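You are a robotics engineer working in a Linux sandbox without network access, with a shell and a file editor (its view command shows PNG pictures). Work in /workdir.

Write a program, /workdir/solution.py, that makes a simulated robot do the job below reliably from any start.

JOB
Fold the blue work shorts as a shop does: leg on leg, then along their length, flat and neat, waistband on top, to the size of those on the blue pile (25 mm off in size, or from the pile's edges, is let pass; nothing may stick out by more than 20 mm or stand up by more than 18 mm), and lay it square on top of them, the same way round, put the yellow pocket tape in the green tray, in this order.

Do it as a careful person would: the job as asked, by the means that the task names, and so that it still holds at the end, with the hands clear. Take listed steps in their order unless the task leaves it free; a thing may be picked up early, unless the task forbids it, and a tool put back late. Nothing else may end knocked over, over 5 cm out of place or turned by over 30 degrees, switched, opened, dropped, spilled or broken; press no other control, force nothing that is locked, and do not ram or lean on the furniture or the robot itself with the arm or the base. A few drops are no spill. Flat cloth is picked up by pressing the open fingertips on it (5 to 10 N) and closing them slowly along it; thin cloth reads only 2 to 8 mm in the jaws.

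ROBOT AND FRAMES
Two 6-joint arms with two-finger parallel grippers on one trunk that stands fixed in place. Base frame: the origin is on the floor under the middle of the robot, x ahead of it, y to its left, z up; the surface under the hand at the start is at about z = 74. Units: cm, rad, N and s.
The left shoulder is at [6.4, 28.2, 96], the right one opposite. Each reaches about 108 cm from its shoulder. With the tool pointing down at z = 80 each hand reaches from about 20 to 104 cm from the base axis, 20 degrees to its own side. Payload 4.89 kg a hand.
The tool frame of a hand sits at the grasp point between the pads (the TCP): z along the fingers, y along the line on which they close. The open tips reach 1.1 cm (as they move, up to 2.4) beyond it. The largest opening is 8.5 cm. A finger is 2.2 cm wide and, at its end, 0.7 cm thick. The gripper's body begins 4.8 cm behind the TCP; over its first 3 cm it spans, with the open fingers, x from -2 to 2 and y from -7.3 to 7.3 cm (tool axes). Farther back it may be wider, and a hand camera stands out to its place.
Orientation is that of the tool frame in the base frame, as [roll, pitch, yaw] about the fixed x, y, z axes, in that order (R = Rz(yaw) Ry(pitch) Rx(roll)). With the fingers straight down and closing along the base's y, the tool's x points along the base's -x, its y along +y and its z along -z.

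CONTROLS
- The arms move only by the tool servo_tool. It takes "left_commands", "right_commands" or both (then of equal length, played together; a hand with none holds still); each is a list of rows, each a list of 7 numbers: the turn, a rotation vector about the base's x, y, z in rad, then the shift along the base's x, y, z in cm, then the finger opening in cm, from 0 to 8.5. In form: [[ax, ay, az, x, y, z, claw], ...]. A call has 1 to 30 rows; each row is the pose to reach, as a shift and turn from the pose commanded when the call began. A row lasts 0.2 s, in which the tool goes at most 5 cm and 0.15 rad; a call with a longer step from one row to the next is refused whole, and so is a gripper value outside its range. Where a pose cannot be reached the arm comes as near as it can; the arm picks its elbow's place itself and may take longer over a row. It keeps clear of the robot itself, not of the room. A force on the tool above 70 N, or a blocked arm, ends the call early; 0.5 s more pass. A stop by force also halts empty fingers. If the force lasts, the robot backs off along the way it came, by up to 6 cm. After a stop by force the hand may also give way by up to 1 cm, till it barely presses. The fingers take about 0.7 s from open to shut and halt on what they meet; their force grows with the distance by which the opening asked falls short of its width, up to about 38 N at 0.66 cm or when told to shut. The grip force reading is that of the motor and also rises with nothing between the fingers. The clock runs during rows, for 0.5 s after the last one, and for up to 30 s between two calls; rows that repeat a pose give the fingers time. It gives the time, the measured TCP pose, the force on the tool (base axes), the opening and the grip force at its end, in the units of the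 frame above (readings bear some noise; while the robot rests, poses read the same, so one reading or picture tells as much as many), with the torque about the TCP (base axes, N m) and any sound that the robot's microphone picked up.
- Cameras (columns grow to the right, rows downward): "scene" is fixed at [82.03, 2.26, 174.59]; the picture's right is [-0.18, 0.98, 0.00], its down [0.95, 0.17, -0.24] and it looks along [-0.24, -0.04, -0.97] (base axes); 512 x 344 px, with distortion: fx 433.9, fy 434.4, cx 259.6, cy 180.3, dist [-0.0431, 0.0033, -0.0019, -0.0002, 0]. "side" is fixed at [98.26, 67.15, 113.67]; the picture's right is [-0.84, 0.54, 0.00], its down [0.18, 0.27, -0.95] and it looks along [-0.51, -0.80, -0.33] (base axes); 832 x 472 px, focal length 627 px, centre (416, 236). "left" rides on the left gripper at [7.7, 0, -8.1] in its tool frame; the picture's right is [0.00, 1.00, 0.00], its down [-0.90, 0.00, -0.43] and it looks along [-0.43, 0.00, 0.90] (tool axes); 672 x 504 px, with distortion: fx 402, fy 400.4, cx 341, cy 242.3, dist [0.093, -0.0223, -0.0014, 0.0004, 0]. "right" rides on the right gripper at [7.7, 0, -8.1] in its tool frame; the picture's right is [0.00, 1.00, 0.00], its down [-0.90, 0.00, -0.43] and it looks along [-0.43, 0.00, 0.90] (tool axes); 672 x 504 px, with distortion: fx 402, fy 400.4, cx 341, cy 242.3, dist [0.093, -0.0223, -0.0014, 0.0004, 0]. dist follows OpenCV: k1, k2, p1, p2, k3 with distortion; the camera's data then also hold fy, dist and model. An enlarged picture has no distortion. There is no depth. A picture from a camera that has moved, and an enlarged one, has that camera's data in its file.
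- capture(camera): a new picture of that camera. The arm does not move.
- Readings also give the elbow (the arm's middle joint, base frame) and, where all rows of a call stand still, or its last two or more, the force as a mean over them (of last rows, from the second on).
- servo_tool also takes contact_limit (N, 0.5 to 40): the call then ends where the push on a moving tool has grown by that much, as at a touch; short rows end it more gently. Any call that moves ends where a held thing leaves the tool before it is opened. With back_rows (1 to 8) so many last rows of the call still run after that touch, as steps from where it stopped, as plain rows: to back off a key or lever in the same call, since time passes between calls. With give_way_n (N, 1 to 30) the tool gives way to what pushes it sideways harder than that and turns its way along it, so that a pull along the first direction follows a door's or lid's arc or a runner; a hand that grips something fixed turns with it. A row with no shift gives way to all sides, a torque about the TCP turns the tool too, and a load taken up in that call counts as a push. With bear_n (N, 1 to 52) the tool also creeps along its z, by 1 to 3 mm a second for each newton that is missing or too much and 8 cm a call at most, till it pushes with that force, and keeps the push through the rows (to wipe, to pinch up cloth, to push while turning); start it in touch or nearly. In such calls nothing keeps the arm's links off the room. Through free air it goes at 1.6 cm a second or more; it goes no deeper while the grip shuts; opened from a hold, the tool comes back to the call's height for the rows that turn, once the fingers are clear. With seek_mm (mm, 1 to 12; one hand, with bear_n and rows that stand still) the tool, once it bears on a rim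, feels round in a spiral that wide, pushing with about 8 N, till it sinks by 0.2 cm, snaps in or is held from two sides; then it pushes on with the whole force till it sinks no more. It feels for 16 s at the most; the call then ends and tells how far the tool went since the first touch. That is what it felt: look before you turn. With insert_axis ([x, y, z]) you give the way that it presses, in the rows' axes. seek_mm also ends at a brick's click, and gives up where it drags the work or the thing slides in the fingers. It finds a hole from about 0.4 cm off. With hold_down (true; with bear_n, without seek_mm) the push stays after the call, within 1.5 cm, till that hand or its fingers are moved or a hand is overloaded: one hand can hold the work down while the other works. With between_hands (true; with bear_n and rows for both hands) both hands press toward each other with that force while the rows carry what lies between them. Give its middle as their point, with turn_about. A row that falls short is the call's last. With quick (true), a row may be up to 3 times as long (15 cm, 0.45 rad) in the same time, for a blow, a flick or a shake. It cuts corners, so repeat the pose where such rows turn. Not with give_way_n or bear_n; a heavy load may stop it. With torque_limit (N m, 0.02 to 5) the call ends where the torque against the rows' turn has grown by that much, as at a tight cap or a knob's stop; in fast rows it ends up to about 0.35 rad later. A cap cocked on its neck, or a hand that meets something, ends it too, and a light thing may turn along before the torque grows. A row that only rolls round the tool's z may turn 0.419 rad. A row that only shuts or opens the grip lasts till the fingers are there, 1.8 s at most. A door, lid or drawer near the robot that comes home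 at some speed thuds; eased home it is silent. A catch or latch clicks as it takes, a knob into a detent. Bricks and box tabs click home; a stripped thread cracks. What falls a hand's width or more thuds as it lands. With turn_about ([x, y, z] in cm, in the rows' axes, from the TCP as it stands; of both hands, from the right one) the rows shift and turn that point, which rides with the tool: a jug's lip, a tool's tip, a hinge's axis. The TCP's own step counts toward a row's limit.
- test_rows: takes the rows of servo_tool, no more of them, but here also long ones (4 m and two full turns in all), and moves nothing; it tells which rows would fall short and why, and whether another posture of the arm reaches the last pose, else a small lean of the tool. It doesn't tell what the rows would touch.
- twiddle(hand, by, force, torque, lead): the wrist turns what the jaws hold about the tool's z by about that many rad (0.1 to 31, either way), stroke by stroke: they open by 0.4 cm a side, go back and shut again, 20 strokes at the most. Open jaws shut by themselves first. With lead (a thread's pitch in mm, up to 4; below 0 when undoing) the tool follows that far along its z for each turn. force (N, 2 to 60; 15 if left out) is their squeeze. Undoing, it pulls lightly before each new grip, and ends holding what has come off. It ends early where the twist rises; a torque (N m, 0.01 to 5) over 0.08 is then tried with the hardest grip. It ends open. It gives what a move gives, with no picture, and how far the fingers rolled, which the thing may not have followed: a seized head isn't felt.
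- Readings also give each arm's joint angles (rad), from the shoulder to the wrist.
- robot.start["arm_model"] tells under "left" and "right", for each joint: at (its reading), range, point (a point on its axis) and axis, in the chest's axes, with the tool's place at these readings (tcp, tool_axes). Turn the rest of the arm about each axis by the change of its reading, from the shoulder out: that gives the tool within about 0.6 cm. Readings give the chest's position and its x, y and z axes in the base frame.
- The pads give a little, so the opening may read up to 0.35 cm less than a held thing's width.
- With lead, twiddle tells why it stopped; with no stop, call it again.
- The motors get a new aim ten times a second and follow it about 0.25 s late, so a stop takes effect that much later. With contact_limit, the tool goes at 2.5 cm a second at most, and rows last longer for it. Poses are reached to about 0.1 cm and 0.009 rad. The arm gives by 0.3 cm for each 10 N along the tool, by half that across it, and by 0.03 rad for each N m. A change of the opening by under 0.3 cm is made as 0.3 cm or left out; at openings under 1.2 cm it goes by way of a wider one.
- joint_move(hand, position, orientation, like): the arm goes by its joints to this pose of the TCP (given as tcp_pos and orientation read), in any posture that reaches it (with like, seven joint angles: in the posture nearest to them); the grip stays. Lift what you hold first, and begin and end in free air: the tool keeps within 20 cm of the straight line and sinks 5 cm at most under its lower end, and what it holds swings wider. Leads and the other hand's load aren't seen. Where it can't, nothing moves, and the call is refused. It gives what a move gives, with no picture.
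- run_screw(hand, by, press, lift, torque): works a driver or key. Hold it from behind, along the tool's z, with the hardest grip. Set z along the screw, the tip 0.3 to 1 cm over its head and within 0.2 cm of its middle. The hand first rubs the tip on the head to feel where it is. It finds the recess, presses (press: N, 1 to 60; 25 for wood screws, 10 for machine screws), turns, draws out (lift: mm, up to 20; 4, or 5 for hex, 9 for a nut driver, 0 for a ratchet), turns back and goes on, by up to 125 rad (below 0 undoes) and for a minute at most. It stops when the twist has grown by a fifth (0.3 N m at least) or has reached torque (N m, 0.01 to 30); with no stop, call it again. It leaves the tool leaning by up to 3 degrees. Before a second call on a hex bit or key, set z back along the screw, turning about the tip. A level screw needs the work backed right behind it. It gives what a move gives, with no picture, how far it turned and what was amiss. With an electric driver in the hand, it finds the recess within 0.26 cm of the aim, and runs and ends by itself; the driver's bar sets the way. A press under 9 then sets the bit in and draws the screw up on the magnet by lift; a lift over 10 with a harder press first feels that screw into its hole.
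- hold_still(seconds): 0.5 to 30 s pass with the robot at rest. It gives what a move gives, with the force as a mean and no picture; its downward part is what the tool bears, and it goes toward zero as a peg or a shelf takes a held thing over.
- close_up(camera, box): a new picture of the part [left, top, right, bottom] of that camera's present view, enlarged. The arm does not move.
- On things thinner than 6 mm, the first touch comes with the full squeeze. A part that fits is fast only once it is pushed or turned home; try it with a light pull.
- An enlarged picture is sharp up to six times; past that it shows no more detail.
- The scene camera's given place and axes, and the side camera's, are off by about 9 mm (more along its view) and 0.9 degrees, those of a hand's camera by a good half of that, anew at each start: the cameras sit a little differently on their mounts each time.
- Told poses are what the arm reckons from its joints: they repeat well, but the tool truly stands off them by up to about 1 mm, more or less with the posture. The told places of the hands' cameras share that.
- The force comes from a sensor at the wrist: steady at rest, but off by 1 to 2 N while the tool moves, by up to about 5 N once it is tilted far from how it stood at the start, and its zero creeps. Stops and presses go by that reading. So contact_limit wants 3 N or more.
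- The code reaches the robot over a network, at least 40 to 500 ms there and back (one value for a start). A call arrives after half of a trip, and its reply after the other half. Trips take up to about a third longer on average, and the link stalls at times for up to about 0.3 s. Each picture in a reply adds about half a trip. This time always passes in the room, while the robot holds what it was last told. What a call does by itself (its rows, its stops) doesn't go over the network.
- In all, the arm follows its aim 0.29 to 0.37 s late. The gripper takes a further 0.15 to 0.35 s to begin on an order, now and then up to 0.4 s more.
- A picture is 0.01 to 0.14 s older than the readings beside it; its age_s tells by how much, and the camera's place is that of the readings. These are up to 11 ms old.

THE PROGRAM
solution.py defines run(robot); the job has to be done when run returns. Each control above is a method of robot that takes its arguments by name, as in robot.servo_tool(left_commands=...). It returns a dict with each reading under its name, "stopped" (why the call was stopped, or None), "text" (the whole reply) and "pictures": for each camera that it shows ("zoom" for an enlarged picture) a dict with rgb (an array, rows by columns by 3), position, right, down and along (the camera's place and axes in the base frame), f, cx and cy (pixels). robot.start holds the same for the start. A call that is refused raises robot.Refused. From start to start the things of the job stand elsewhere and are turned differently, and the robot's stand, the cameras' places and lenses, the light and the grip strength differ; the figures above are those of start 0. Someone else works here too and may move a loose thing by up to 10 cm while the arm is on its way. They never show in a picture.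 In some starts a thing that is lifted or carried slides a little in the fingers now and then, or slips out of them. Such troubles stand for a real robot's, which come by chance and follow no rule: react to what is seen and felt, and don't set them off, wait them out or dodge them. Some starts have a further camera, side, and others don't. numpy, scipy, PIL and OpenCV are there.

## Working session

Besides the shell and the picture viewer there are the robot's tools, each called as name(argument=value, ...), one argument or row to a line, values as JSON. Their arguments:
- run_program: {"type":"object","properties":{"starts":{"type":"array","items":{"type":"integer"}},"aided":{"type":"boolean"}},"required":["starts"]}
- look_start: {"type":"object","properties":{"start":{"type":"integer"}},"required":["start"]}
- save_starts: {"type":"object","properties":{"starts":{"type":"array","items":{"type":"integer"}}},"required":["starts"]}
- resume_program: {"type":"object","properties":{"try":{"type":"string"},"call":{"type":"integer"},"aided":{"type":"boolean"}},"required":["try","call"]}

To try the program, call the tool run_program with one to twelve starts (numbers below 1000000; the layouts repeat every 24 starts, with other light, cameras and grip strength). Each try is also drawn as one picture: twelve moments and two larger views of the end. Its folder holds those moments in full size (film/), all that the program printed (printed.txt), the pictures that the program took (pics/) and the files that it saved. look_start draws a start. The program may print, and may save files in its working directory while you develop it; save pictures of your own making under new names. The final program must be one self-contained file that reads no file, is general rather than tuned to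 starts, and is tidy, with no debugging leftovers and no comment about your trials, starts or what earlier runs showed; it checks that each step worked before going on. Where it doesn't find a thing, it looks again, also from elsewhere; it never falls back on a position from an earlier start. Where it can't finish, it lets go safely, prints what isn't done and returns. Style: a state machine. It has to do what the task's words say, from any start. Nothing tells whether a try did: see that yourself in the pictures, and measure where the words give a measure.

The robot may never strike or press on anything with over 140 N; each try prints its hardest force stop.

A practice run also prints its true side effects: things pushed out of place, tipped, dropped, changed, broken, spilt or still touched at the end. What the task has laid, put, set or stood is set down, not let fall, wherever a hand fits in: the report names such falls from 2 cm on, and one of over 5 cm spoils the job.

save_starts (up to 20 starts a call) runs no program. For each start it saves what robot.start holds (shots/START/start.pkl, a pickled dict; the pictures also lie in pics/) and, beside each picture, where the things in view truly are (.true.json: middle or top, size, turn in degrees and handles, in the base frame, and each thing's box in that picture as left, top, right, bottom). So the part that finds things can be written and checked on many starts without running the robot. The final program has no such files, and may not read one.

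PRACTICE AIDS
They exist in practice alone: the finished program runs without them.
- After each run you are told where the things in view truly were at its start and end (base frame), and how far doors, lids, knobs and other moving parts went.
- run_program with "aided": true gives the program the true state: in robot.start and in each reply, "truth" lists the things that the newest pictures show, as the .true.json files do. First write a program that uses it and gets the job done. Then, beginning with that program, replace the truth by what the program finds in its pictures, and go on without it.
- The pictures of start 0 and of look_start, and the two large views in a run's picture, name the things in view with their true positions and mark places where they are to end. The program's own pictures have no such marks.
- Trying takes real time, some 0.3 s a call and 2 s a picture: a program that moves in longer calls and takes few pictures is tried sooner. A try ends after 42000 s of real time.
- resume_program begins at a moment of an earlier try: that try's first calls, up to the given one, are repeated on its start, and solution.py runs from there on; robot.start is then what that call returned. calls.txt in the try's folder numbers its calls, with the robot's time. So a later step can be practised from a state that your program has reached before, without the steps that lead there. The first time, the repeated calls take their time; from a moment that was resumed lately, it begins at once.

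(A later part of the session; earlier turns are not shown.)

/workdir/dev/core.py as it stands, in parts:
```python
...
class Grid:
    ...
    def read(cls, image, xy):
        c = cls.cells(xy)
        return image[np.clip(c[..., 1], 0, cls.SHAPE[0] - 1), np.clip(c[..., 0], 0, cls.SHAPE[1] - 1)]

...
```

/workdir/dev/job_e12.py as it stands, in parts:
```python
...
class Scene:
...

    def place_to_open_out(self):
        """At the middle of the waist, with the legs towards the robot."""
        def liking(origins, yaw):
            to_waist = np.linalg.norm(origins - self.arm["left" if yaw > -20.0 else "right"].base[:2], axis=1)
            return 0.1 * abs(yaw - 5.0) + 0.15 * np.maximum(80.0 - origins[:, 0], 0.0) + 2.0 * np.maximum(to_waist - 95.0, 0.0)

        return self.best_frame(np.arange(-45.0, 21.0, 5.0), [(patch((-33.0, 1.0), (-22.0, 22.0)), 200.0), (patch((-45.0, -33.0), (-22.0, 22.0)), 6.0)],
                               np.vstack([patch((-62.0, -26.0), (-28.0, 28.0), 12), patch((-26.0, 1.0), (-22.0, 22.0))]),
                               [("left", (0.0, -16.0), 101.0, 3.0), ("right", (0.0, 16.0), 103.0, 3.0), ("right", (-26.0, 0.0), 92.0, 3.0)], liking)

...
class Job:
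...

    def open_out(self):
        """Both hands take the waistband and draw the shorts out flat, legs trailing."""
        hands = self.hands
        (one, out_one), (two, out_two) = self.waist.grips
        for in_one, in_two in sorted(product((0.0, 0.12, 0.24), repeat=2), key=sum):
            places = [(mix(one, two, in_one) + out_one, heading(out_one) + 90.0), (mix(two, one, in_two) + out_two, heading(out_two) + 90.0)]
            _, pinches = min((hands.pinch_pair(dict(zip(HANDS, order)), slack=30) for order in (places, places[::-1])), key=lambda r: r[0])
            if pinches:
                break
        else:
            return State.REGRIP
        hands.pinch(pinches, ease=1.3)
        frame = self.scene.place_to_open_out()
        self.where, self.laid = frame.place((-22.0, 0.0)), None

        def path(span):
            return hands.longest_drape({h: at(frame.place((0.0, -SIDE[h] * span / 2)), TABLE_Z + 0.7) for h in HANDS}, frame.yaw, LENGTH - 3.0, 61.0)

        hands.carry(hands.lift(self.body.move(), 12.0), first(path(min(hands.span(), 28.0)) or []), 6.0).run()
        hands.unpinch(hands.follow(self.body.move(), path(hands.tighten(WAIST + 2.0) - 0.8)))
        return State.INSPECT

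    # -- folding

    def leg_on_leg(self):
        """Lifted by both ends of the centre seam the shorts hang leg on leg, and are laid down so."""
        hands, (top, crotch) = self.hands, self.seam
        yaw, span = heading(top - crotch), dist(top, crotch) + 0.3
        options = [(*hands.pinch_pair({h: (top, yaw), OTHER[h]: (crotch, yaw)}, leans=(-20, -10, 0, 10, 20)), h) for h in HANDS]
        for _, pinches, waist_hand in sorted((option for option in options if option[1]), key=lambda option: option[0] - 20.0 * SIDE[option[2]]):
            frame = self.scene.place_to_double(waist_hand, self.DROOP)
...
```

```bash
cd /workdir; cat dev/dbg.py dev/e13.py dev/mk.sh; cat dev/off.py dev/r15.py dev/s1.py
```

```text
import time, pickle, traceback
np.set_printoptions(precision=1, suppress=True, linewidth=220, legacy='1.25')
T0 = time.time()
LOG = open('log.txt', 'w')
def log(*a): print(*a, file=LOG, flush=True)
def r1(v): return np.round(np.array(v, float), 1).tolist()
HEAPS = {0: (87.1, 3.3), 1: (76.9, -0.4), 2: (91.5, 17.5), 3: (76.5, -0.6), 4: (77.9, 15.9), 5: (88.6, 5.3), 6: (46.7, 5.7), 7: (84.2, 0.5), 8: (84.7, -3.9), 9: (77.6, -0.5), 10: (81.2, -0.4), 11: (58.1, 1.4), 12: (78.3, 5.8), 13: (81.3, 4.2), 14: (90.3, 14.0), 15: (74.2, 2.3), 16: (74.3, 0.9), 17: (79.1, 6.2), 18: (75.4, 16.9), 19: (75.6, 7.8), 20: (86.5, 16.5), 21: (60.2, 0.4), 22: (84.6, 5.6), 23: (89.9, -2.8)}
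class Spy:
    """dev only: logs every call"""
    def __init__(s, robot):
        s.r = robot; s.start = {'arm_model': {h: {'point': [[6.0, 42.0 * SIDE[h], 0.0]]} for h in HANDS}, 'chest position': [0, 0, 96.0], **robot.start}; s.Refused = robot.Refused; s.n = 0; s.last = robot.start; s.truth = robot.start.get('truth'); s.tag = ''; s.known = None; s.body = None
    def shorts(s):
        for t in s.truth or []:
            if 'own_corners' in t: s.known = t
        return s.known
    def __getattr__(s, name):
        def call(**kw):
            r = getattr(s.r, name)(**kw); s.n += 1
            s.truth = r.get('truth', s.truth)
            if name == 'capture':
                p = dict(r['pictures'][kw['camera']]); l = s.last
                p['state'] = {k: v for k, v in l.items() if k.startswith(('left_', 'right_'))}; p['truth'] = s.truth; p['camera'] = kw['camera']; p['tag'] = s.tag
                p['mounting'] = s.body.mounting.get(kw['camera'], np.zeros(6))
                p['rgb'] = cv2.imencode('.png', p['rgb'], [cv2.IMWRITE_PNG_COMPRESSION, 1])[1]
                pickle.dump(p, open('cap%03d.pkl' % s.n, 'wb'))
                log('  #%d capture %s %s' % (s.n, kw['camera'], s.tag))
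            elif 'left_tcp_pos' in r:
                s.last = r
                n = len(kw.get('left_commands', kw.get('right_commands', [])))
                log('  #%d rows %d wall %.0f t %.1f' % (s.n, n, time.time() - T0, r['time']), (r['stopped'] or '')[:110],
                    *['%s %s F%s o%.2f' % (h[0].upper(), np.array(r[h + '_tcp_pos']), np.array(r[h + '_wrist_force']), r[h + '_opening']) for h in HANDS if h + '_commands' in kw])
                for line in r['text'].split('\n'):
                    if any(w in line for w in ('out of reach', 'short by', 'sound', 'heard', 'slip', 'left the')): log('     !', line[:220])
                t = s.shorts()
                if t: log('       own', t['own_corners'], 'neck', t['neck'], 'top', t['top_z'], 'open', t['lies_open'])
            return r
        return call
def gaze(eye, target):
    sight = unit(target - eye); y = unit(np.cross(UP, sight)); z = turn(y, 15.5) @ sight
    rot = np.column_stack([np.cross(y, z), y, z]); return Pose(eye - rot @ Body.CAMERA, rot, WIDE)
class Logged(Job):
    CAP = 270.0
    def __init__(s, robot):
        s.spy = Spy(robot); super().__init__(s.spy); s.spy.body = s.body; t = s.spy.shorts()
        s.layout = robot.layout if type(robot).__name__ == 'Mock' else t and min(HEAPS, key=lambda n: dist(HEAPS[n], t['centre'][:2]))
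        s.trail = []
    def tag(s, t): s.spy.tag = t; log('==', t)
    def snap(s, *cams):
        for c in cams:
            try: s.body.capture(c)
            except s.spy.Refused: pass
    def own(s, frame):
        t = s.spy.shorts()
        if not t: return ''
        f = lambda q: r1([*frame.local(q[:2]), q[2]])
        return 'C %s W %s %s H %s %s top %s box %s' % (f(t['neck']), *[f(t['own_corners'][k]) for k in (2, 3, 0, 1)], t['top_z'], [f(q)[:2] for q in t.get('corners', [])])
    def step(s, state):
        s.tag(state.name); s.trail.append(state.name)
        if s.spy.last['time'] > s.CAP and state not in (State.CHECK_STACK, State.STOW_TAPE, State.CHECK_TAPE): print('time cap'); return State.GIVE_UP
        try: nxt = super().step(state)
        except (Trouble, s.spy.Refused) as e: log('TROUBLE', repr(e)[:300]); s.tag('trouble'); s.snap('scene', 'side'); raise
        sc = s.scene
        if state is State.CALIBRATE:
            log('mount', {h: np.round(m, 2).tolist() for h, m in s.body.mounting.items()}, 'pile', sc.pile.origin, sc.pile.yaw, 'tray', sc.tray.origin, sc.tray.yaw, 'tape', sc.tape.origin, 'table', sc.table.middle, sc.table.yaw, sc.table.half)
            log([t for t in s.spy.truth or [] if 'own_corners' not in t])
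        if state is State.INSPECT and s.shorts: log('area', s.shorts.area, 'seam', s.seam, 'lay', s.lay and (s.lay.frame.origin, s.lay.frame.yaw, s.lay.ends, s.lay.by_waist, s.shorts.notch(*s.lay.ends), s.shorts.two_corners(s.lay.frame, 0.5)))
        if state in (State.LAY_DOUBLED, State.CHECK_LEGS) and s.doubled: log('doubled', s.doubled.origin, s.doubled.yaw, s.own(s.doubled), 'twist', s.hands.twist)
        if state is State.CHECK_LEGS and s.shorts:
            shape = s.doubled.place(HALF_SHORTS); log('covers', s.shorts.covers(shape, sc.table, 2.5), 'beyond', s.shorts.beyond(shape), 'pile', sc.pile.origin, sc.pile.yaw); s.snap('side')
        return nxt
    def run(s):
        try: super().run()
        except Exception: log(traceback.format_exc()); print(traceback.format_exc()[-700:]); s.snap('scene', 'side', 'left', 'right')
        print(' '.join(s.trail), 't %.0f' % s.spy.last['time'])
def restore(s, mount, pile, tray, tape, table):
    s.body.mounting.update({h: np.array(m) for h, m in mount.items()}); sc = s.scene
    sc.pile, sc.tray, sc.tape = Frame(*pile), Frame(*tray), Frame(tape, 0.0)
    t = sc.table = Table.__new__(Table); t.middle, t.yaw, t.half = np.array(table[0]), table[1], np.array(table[2])
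    t.inward = direction(t.yaw); t.across = left_of(t.inward); t.mask = t.clearance(Grid.XY) > 0.0
    for h in HANDS:
        if s.body.opening(h) > 1.6: s.body.aim[h] = s.body.aim[h]._replace(grip=min(s.body.opening(h), WIDE))
R36 = ({'left': [0.17, -0.08, -0.0, 0.07, 0.23, -0.05], 'right': [-0.17, 0.27, 0.29, 0.32, 0.29, 0.09]}, ([73.3, -18.2], -17.3), ([55.4, -35.9], 90.0), [52.9, -21.4], ([78.4, -6.4], 0.0, [30.8, 54.8]))
class Dev(Logged):
    CAP = 400.0
    FORCED = 3
    def views(s):
        P = s.scene.pile; old = s.spy.tag; s.spy.tag = 'low'
        s.hands.look({'left': gaze(at(P.place((-2.0, -36.0)), TABLE_Z + 16.0), at(P.place((12.0, 10.0)), PILE_TOP))}); s.snap('side'); s.spy.tag = old
    def probes(s):
        P = s.scene.pile
        try: log('felt', [round(s.hands.feel('right', P.place(ab), PILE_TOP + 0.6), 2) for ab in ((24.8, 3.5), (24.8, 14.5))])
        except Trouble as e: log('no feel', e)
    def step(s, state):
        if state in (State.FOLD, State.FLING, State.STACK, State.RESTACK, State.LAY_DOUBLED, State.CHECK_LEGS): s.CAP += 12
        if state is State.FOLD and s.visits[state] == 1: s.tag('probe'); s.probes()
        nxt = super().step(state)
        if state in (State.FLING, State.STACK): log('on pile', s.own(s.scene.pile)); print(state.name, s.swings, nxt.name, s.own(s.scene.pile)[:120])
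        if state is State.FLING:
            log('edge', s.pile_edge, far_edge(s.body.capture('scene'), s.scene.pile, s.scene.table) - s.pile_edge)
            s.snap('left', 'right')
            if s.visits[state] < s.FORCED: nxt = State.FLING
        if state is State.CHECK_STACK:
            log('truth', s.spy.truth)
            try: s.views()
            except Trouble as e: log('no low view', e)
            s.tag('probe'); s.probes()
        return nxt
def run(robot): Dev(robot).run()
cd /workdir/dev; cat core.py job.py dbg.py $1 > ../solution.py
import sys,pickle,glob,re; sys.path.insert(0,'/workdir/dev')
from core import *
from mont import mont
np.set_printoptions(precision=1,suppress=True,linewidth=220)
S0=pickle.load(open('/workdir/shots/3/start.pkl','rb'))
ARM={h:Arm(S0,h) for h in HANDS}
def cap(f):
    p=pickle.load(open(f,'rb')); p['rgb']=cv2.imdecode(p['rgb'],1); s=p['state']
    if 'mounting' in p: p=remounted(p,p['mounting'])
    p['hidden']=robot_mask(p,p['camera'],{h:(ARM[h],np.array(s[h+'_tcp_pos']),Rotation.from_euler('xyz',s[h+'_orientation']).as_matrix(),s[h+'_opening']) for h in HANDS})
    return p
def caps(run): return sorted(glob.glob(f'/workdir/runs/{run}/**/cap*.pkl',recursive=True))
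def show(img):
    "grid image -> robot's view (x up, y left), BGR"
    if img.ndim==2: img=np.dstack([img.astype(np.uint8)*255]*3)
    return np.ascontiguousarray(img.transpose(1,0,2)[::-1,::-1,::-1])
def poly(img,pts,col,closed=True,w=1): cv2.polylines(img,[Grid.cells(pts).reshape(-1,1,2)],closed,col,w)
def dot(img,p,col,r=4): cv2.circle(img,tuple(int(v) for v in Grid.cells(np.asarray(p)[:2])),r,col,-1)
def ortho_of(ps,z=74.7,box=(35,125,-55,65),scale=1,own=True):
    img=np.zeros(Grid.SHAPE+(3,),np.uint8)
    for p in ps:
        v=TopView(p,z); img[v.seen]=v.rgb[v.seen]
    img=(255*(img/255.)**0.7).astype(np.uint8)
    if own:
        for t in ps[-1]['truth'] or []:
            if 'own_corners' in t:
                for k,c in enumerate(t['own_corners']+[t['neck']]): dot(img,c,[(255,0,0),(255,0,0),(0,255,0),(0,255,0),(255,255,0)][k],3)
    (c0,r0),(c1,r1)=Grid.cells((box[0],box[2])),Grid.cells((box[1],box[3]))
    return show(img[r0:r1,c0:c1])
def groups(run):
    G=[]
    for f in caps(run):
        p=cap(f); p['n']=int(f[-7:-4])
        if G and G[-1][-1]['tag']==p['tag'] and G[-1][-1]['n']==p['n']-1: G[-1].append(p)
        else: G.append([p])
    return G
def raw(p):
    im=(255*(p['rgb']/255.)**0.7).astype(np.uint8)[...,::-1]
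    return np.ascontiguousarray(im[::-1,::-1] if p['camera'] in HANDS and np.array(p['down'])[2]>0.3 else im)
def zoom(p,c,half=22,z=75.0,px=18,gain=2.0,ticks=True):
    "top view around c, x up / y left, ticks each 10 cm"
    hx,hy=(half,half) if np.isscalar(half) else half
    X,Y=np.meshgrid(c[0]+hx-np.arange(int(2*hx*px))/px,c[1]+hy-np.arange(int(2*hy*px))/px,indexing='ij')
    ps=p if isinstance(p,list) else [p]; out=np.zeros(X.shape+(3,),np.uint8)
    for q in ps:
        pix,d=project(q,np.dstack([X,Y,np.full(X.shape,z)]))
        ok=cv2.remap(np.uint8(~q['hidden']),pix,None,cv2.INTER_NEAREST).astype(bool)&(d>1)
        if len(ps)==1: ok[:]=True
        out[ok]=cv2.remap(q['rgb'],pix,None,cv2.INTER_CUBIC)[ok]
    im=np.ascontiguousarray((255*(1-np.exp(-gain*out/255.)) /(1-np.exp(-gain))).astype(np.uint8)[...,::-1])
    if ticks:
        for x in range(0,140,10):
            for y in range(-80,80,10):
                u,v=int((c[1]+hy-y)*px),int((c[0]+hx-x)*px); cv2.drawMarker(im,(u,v),(0,0,255),0,5)
                if 0<v<im.shape[0] and 0<=u<10*px: cv2.putText(im,str(x),(2,v),0,0.4,(0,0,255),1)
                if 0<u<im.shape[1] and 0<=v<10*px: cv2.putText(im,str(y),(u,10),0,0.4,(0,0,255),1)
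    for t in ps[-1]['truth'] or []:
        if 'own_corners' in t:
            for k,q in enumerate(t['own_corners']+[t['neck']]): cv2.circle(im,(int((c[1]+hy-q[1])*px),int((c[0]+hx-q[0])*px)),4,[(0,0,255),(0,128,255),(0,255,0),(0,160,0),(0,255,255)][k],-1)
    return im
from r12 import *
ims=[]
for r in sys.argv[1].split(','):
    L=[l for l in open(f'/workdir/runs/{r}/log.txt') if l.startswith('covers')][-1]; v=[float(x) for x in re.findall(r'-?\d+\.?\d*',L[L.index('pile'):])]; P=Frame(v[:2],v[2])
    for g in groups(r):
        if g[0]['tag'] not in ('CHECK_STACK','end','pat','PRESS'): continue
        for p in g:
            if p['camera']!='right': continue
            k=11; A,B=np.meshgrid(33-np.arange(40*k)/k,-6+np.arange(42*k)/k,indexing='ij'); XY=P.place(np.dstack([A,B]))
            pix,d=project(p,np.dstack([XY,np.full(A.shape,78.0)])); im=cv2.remap(p['rgb'],pix,None,cv2.INTER_CUBIC)
            im=np.ascontiguousarray((255*(1-np.exp(-2.5*im/255.))/(1-np.exp(-2.5))).astype(np.uint8)[...,::-1])
            cv2.polylines(im,[np.int32([( (b+6)*k,(33-a)*k) for a,b in PILE_OUTLINE])],True,(0,255,0),1)
            cv2.putText(im,'%s %s #%d'%(r[4:],g[0]['tag'],p['n']),(30,im.shape[0]-8),0,0.5,(0,0,255),1); ims.append(im)
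cv2.imwrite('/tmp/a.png',mont(ims,4,462))
"""INSPECT views of a run, in order, with truth marks"""
from r12 import *
def insp(run,tags=('INSPECT',),px=4.6,half=(36,46)):
    ims=[]; sc=scene_of(run); c=(sc.table.middle[0]-5,sc.table.middle[1]+22) if abs(sc.table.yaw)<20 else (80,8)
    for g in groups(run):
        if g[0]['tag'] in tags:
            ps=[p for p in g if p['camera'] in HANDS]
            if not ps: continue
            if g[0]['tag']=='CHECK_LEGS': ps=ps[:1]
            im=zoom(ps,c,half,74.7,px,2.5)
            cv2.putText(im,'%s %s #%d'%(run[4:],g[0]['tag'][:5],g[0]['n']),(30,im.shape[0]-8),0,0.5,(0,255,255),1); ims.append(im)
    return ims
if __name__=='__main__':
    ims=[]
    for r in sys.argv[1].split(','): ims+=insp(r,sys.argv[2].split(',') if len(sys.argv)>2 else ('INSPECT',))[1:]
    cv2.imwrite('/tmp/a.png',mont(ims,4,470))
```

```bash
cd /workdir/dev; python3 r15.py 015_start50; cp /tmp/a.png /tmp/b.png; python3 s1.py 015_start50,015_start48 INSPECT,CHECK_LEGS; grep -n -A3 -B12 "TROUBLE" ../runs/015_start73/log.txt | head -80
```

```text
35-  #20 rows 6 wall 101 t 27.3  L [ 58.1 -26.5  82.5] F[0.1 0.  0.3] o6.48
36-       own [[79.4, 7.3, 74.1], [80.6, -10.3, 74.1], [76.3, 0.7, 76.1], [79.3, 1.8, 76.8]] neck [80.8, 6.9, 76.4] top 82.0 open 0.21
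37-== PARK_TAPE
38-  #21 rows 10 wall 112 t 30.2  L [ 43.9  46.  116. ] F[ 0.2 -0.3  0.6] o8.52 R [ 62.4 -26.3  97.7] F[-0.5 -0.7  0.5] o8.52
39-       own [[79.4, 7.3, 74.1], [80.6, -10.3, 74.1], [76.3, 0.7, 76.1], [79.3, 1.8, 76.8]] neck [80.8, 6.9, 76.4] top 82.0 open 0.21
40-  #22 capture right PARK_TAPE
41-  #23 rows 4 wall 119 t 32.0  L [ 44.1  46.  116. ] F[ 0.5 -0.4  0. ] o8.52 R [ 58.  -26.2  81. ] F[-0.1 -0.6  0.1] o8.52
42-       own [[79.4, 7.3, 74.1], [80.6, -10.3, 74.1], [76.3, 0.7, 76.1], [79.3, 1.8, 76.8]] neck [80.8, 6.9, 76.4] top 82.0 open 0.21
43-  #24 rows 5 wall 129 t 34.5  R [ 58.  -26.2  76.4] F[-0.4 -0.8  0.5] o8.52
44-       own [[79.4, 7.3, 74.1], [80.6, -10.3, 74.1], [76.3, 0.7, 76.1], [79.3, 1.8, 76.8]] neck [80.8, 6.9, 76.4] top 82.0 open 0.21
45-  #25 rows 1 wall 134 t 36.4  R [ 58.  -26.2  76.4] F[-0.5 -0.7  0.4] o3.80
46-       own [[79.4, 7.3, 74.1], [80.6, -10.3, 74.1], [76.3, 0.7, 76.1], [79.3, 1.8, 76.8]] neck [80.8, 6.9, 76.4] top 82.0 open 0.21
47:TROUBLE Trouble('the tape is not in the fingers')
48-== trouble
49-  #26 capture scene trouble
50-  #27 capture side trouble
```

View /tmp/b.png

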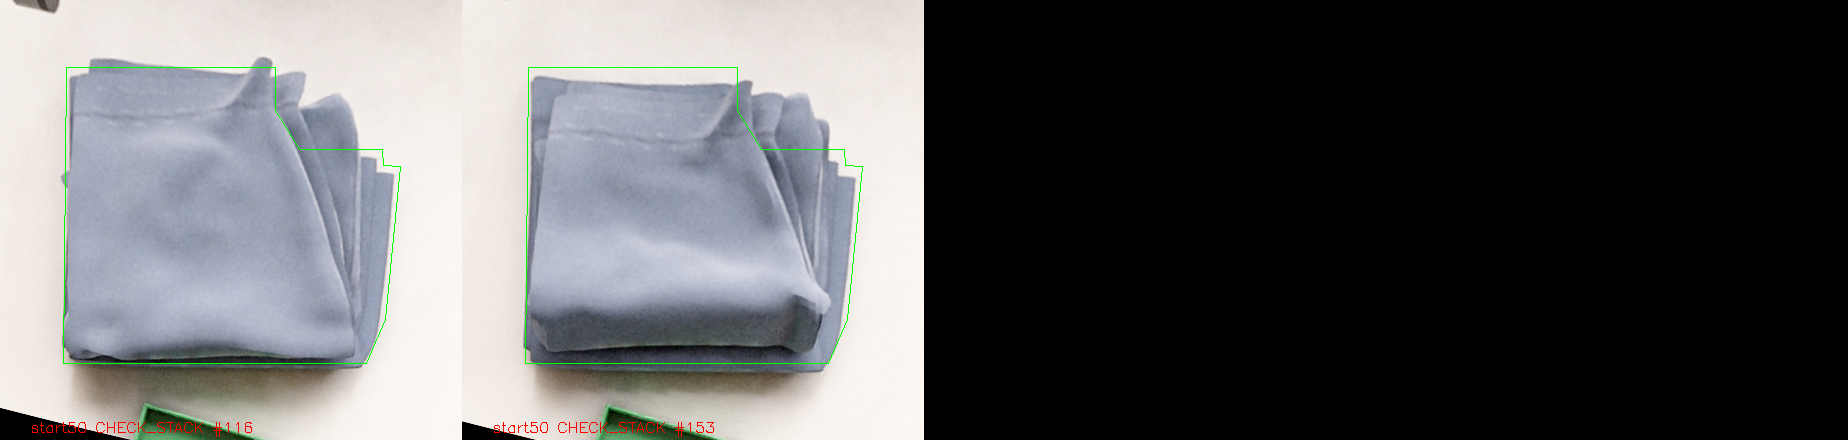

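View /tmp/a.png

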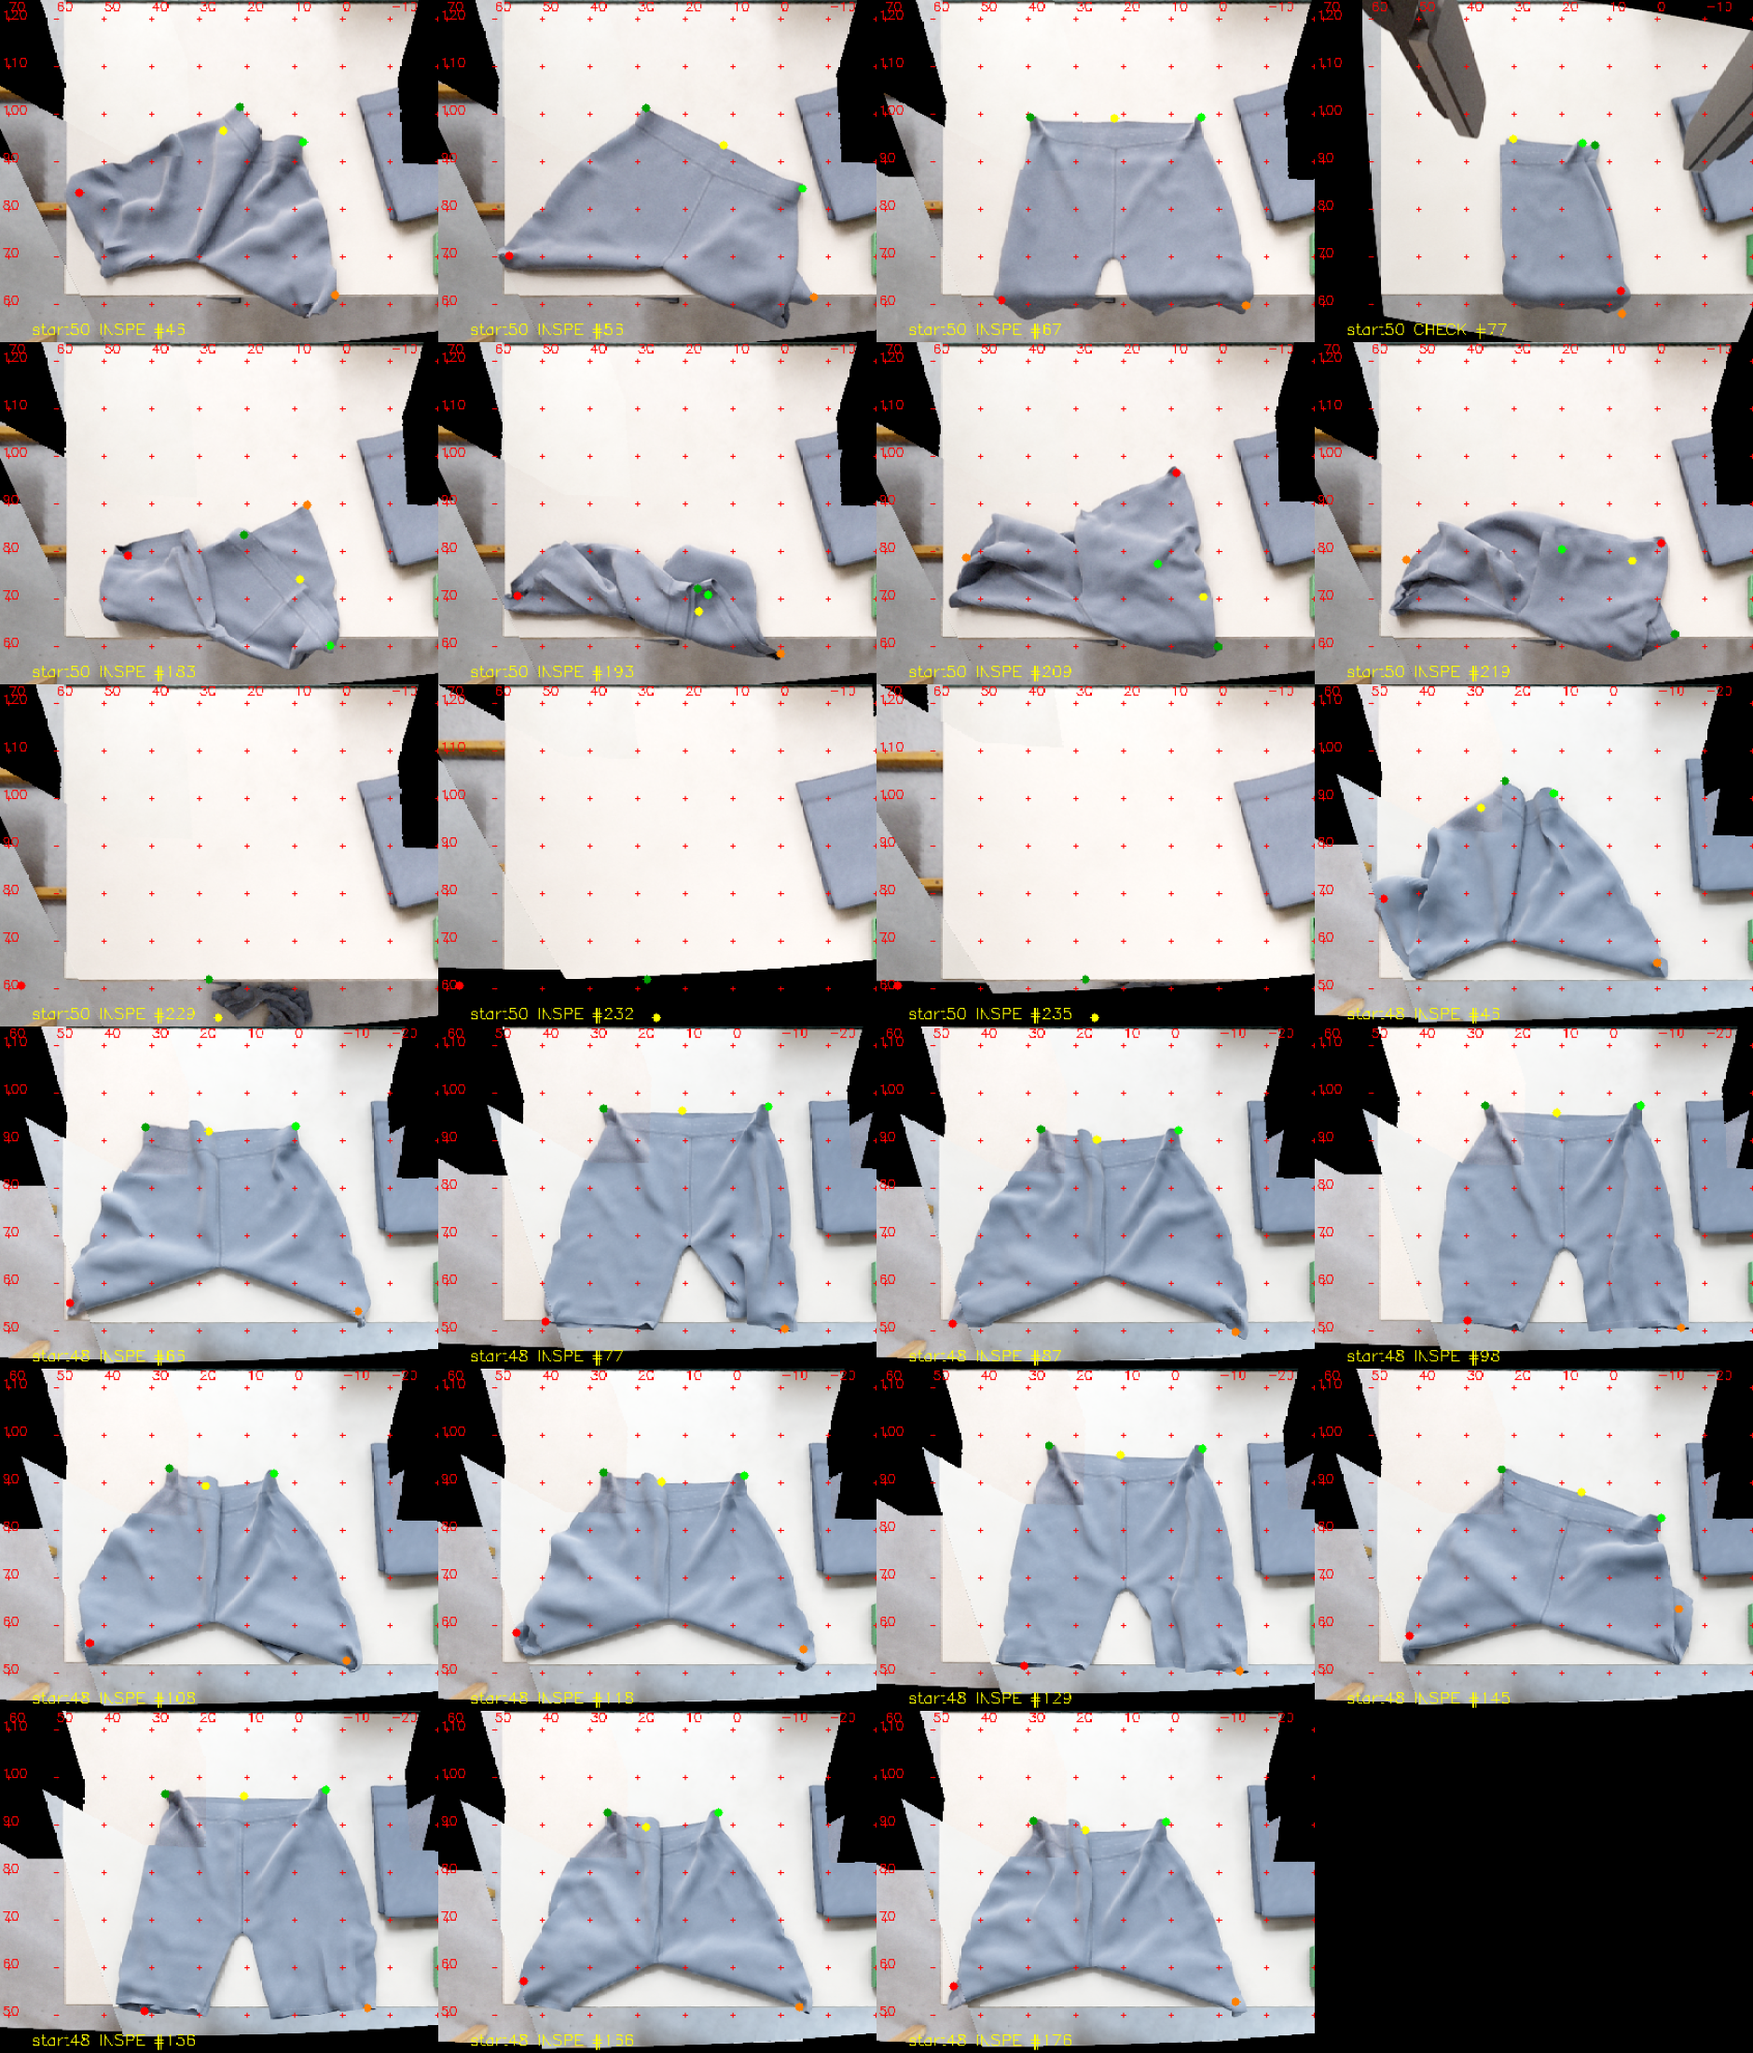

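```bash
cd /workdir/dev; python3 s1.py 014_start24,014_start49,014_start28,014_start30 INSPECT,CHECK_LEGS; python3 - <<'E'
import re
s=open('job_e12.py').read()
i=s.index('    def open_out'); print(s[i:s.index('    # -- folding')])
i=s.index('    def place_to_open_out'); print(s[i:s.index('# ----',i)])
E
for r in 24 49 28 30 31 71; do tail -n 3 ../runs/014_start$r/printed.txt | cut -c1-600; done
```

```text
    def open_out(self):
        """Both hands take the waistband and draw the shorts out flat, legs trailing."""
        hands = self.hands
        (one, out_one), (two, out_two) = self.waist.grips
        for in_one, in_two in sorted(product((0.0, 0.12, 0.24), repeat=2), key=sum):
            places = [(mix(one, two, in_one) + out_one, heading(out_one) + 90.0), (mix(two, one, in_two) + out_two, heading(out_two) + 90.0)]
            _, pinches = min((hands.pinch_pair(dict(zip(HANDS, order)), slack=30) for order in (places, places[::-1])), key=lambda r: r[0])
            if pinches:
                break
        else:
            return State.REGRIP
        hands.pinch(pinches, ease=1.3)
        frame = self.scene.place_to_open_out()
        self.where, self.laid = frame.place((-22.0, 0.0)), None

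        def path(span):
            return hands.longest_drape({h: at(frame.place((0.0, -SIDE[h] * span / 2)), TABLE_Z + 0.7) for h in HANDS}, frame.yaw, LENGTH - 3.0, 61.0)

        hands.carry(hands.lift(self.body.move(), 12.0), first(path(min(hands.span(), 28.0)) or []), 6.0).run()
        hands.unpinch(hands.follow(self.body.move(), path(hands.tighten(WAIST + 2.0) - 0.8)))
        return State.INSPECT


    def place_to_open_out(self):
        """At the middle of the waist, with the legs towards the robot."""
        def liking(origins, yaw):
            to_waist = np.linalg.norm(origins - self.arm["left" if yaw > -20.0 else "right"].base[:2], axis=1)
            return 0.1 * abs(yaw - 5.0) + 0.15 * np.maximum(80.0 - origins[:, 0], 0.0) + 2.0 * np.maximum(to_waist - 95.0, 0.0)

        return self.best_frame(np.arange(-45.0, 21.0, 5.0), [(patch((-33.0, 1.0), (-22.0, 22.0)), 200.0), (patch((-45.0, -33.0), (-22.0, 22.0)), 6.0)],
                               np.vstack([patch((-62.0, -26.0), (-28.0, 28.0), 12), patch((-26.0, 1.0), (-22.0, 22.0))]),
                               [("left", (0.0, -16.0), 101.0, 3.0), ("right", (0.0, 16.0), 103.0, 3.0), ("right", (-26.0, 0.0), 92.0, 3.0)], liking)

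    def place_to_double(self, waist_hand, droop):
        """At the waist's end of the fold, with the waist's hand on its own side of the other."""
        shape, side, trailing = along_outline(HALF_SHORTS, 3.0), SIDE[waist_hand], direction(90.0 + droop)
        hem = shape[:, 0] < -36.0

        def liking(origins, yaw):
            setting_out = origins + Frame((0.0, 0.0), yaw).place((-26.0, 2.0) + 50.0 * trailing)
            return 0.4 * abs(side * yaw - 5.0) + 0.15 * np.maximum(80.0 - origins[:, 0], 0.0) + 1.5 * np.maximum(37.0 - setting_out[:, 0], 0.0)

        return self.best_frame(side * np.arange(0.0, 56.0, 5.0), [(patch((-32.0, -22.0), (0.0, 29.0), 6), 300.0), (shape[~hem], 100.0), (shape[hem], 8.0)],
                               np.vstack([shape + trail * trailing for trail in (0.0, 10.0, 20.0)]),
                               [(waist_hand, (0.0, 0.0), 100.0, 3.0), (OTHER[waist_hand], (-SEAM, 2.0), 97.0, 3.0), ("right", (-27.0, 25.0), 94.0, 3.0)], liking)



Not done: fold the shorts and lay them on the pile
Not done: put the tape in the tray
SURVEY CALIBRATE PARK_TAPE INSPECT LIFT_HEAP TAKE_TAIL SPREAD INSPECT REGRIP SPREAD INSPECT REGRIP SPREAD INSPECT REGRIP SPREAD INSPECT OPEN_OUT INSPECT REGRIP SPREAD INSPECT OPEN_OUT INSPECT LEG_ON_LEG CHECK_LEGS CHECK_LEGS LEG_ON_LEG CHECK_LEGS t 350
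Not done: fold the shorts and lay them on the pile
Not done: put the tape in the tray
SURVEY CALIBRATE PARK_TAPE INSPECT LIFT_HEAP TAKE_TAIL INSPECT LIFT_HEAP TAKE_TAIL SPREAD INSPECT REGRIP SPREAD INSPECT REGRIP SPREAD INSPECT OPEN_OUT INSPECT LEG_ON_LEG SPREAD SPREAD SPREAD SPREAD SPREAD SPREAD SPREAD SPREAD SPREAD SPREAD SPREAD SPREAD SPREAD SPREAD SPREAD SPREAD SPREAD t 261
Not done: fold the shorts and lay them on the pile
Not done: put the tape in the tray
SURVEY CALIBRATE PARK_TAPE INSPECT LIFT_HEAP TAKE_TAIL TAKE_TAIL SPREAD INSPECT REGRIP SPREAD INSPECT OPEN_OUT REGRIP SPREAD INSPECT REGRIP SPREAD INSPECT REGRIP SPREAD INSPECT REGRIP SPREAD INSPECT REGRIP SPREAD INSPECT LIFT_HEAP TAKE_TAIL SPREAD t 347
Not done: fold the shorts and lay them on the pile
Not done: put the tape in the tray
SURVEY CALIBRATE PARK_TAPE INSPECT LIFT_HEAP TAKE_TAIL SPREAD INSPECT REGRIP SPREAD INSPECT OPEN_OUT INSPECT REGRIP SPREAD INSPECT REGRIP SPREAD INSPECT REGRIP SPREAD INSPECT OPEN_OUT INSPECT REGRIP SPREAD t 345
STOW_TAPE: no view of that place
Not done: put the tape in the tray
SURVEY CALIBRATE PARK_TAPE INSPECT INSPECT INSPECT LIFT_HEAP TAKE_TAIL SPREAD INSPECT REGRIP SPREAD INSPECT OPEN_OUT INSPECT PARK_TAPE PARK_TAPE PARK_TAPE PARK_TAPE INSPECT LEG_ON_LEG CHECK_LEGS FOLD STACK CHECK_STACK PRESS CHECK_STACK STOW_TAPE STOW_TAPE STOW_TAPE STOW_TAPE STOW_TAPE STOW_TAPE STOW_TAPE STOW_TAPE STOW_TAPE STOW_TAPE STOW_TAPE STOW_TAPE STOW_TAPE STOW_TAPE STOW_TAPE STOW_TAPE STOW_TAPE STOW_TAPE STOW_TAPE STOW_TAPE t 282
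Not done: fold the shorts and lay them on the pile
Not done: put the tape in the tray
SURVEY CALIBRATE PARK_TAPE PARK_TAPE INSPECT LIFT_HEAP TAKE_TAIL SPREAD TAKE_TAIL SPREAD INSPECT REGRIP SPREAD INSPECT REGRIP SPREAD INSPECT REGRIP SPREAD INSPECT OPEN_OUT INSPECT REGRIP SPREAD INSPECT REGRIP SPREAD SPREAD SPREAD SPREAD SPREAD SPREAD SPREAD SPREAD SPREAD SPREAD SPREAD SPREAD SPREAD SPREAD t 329
```

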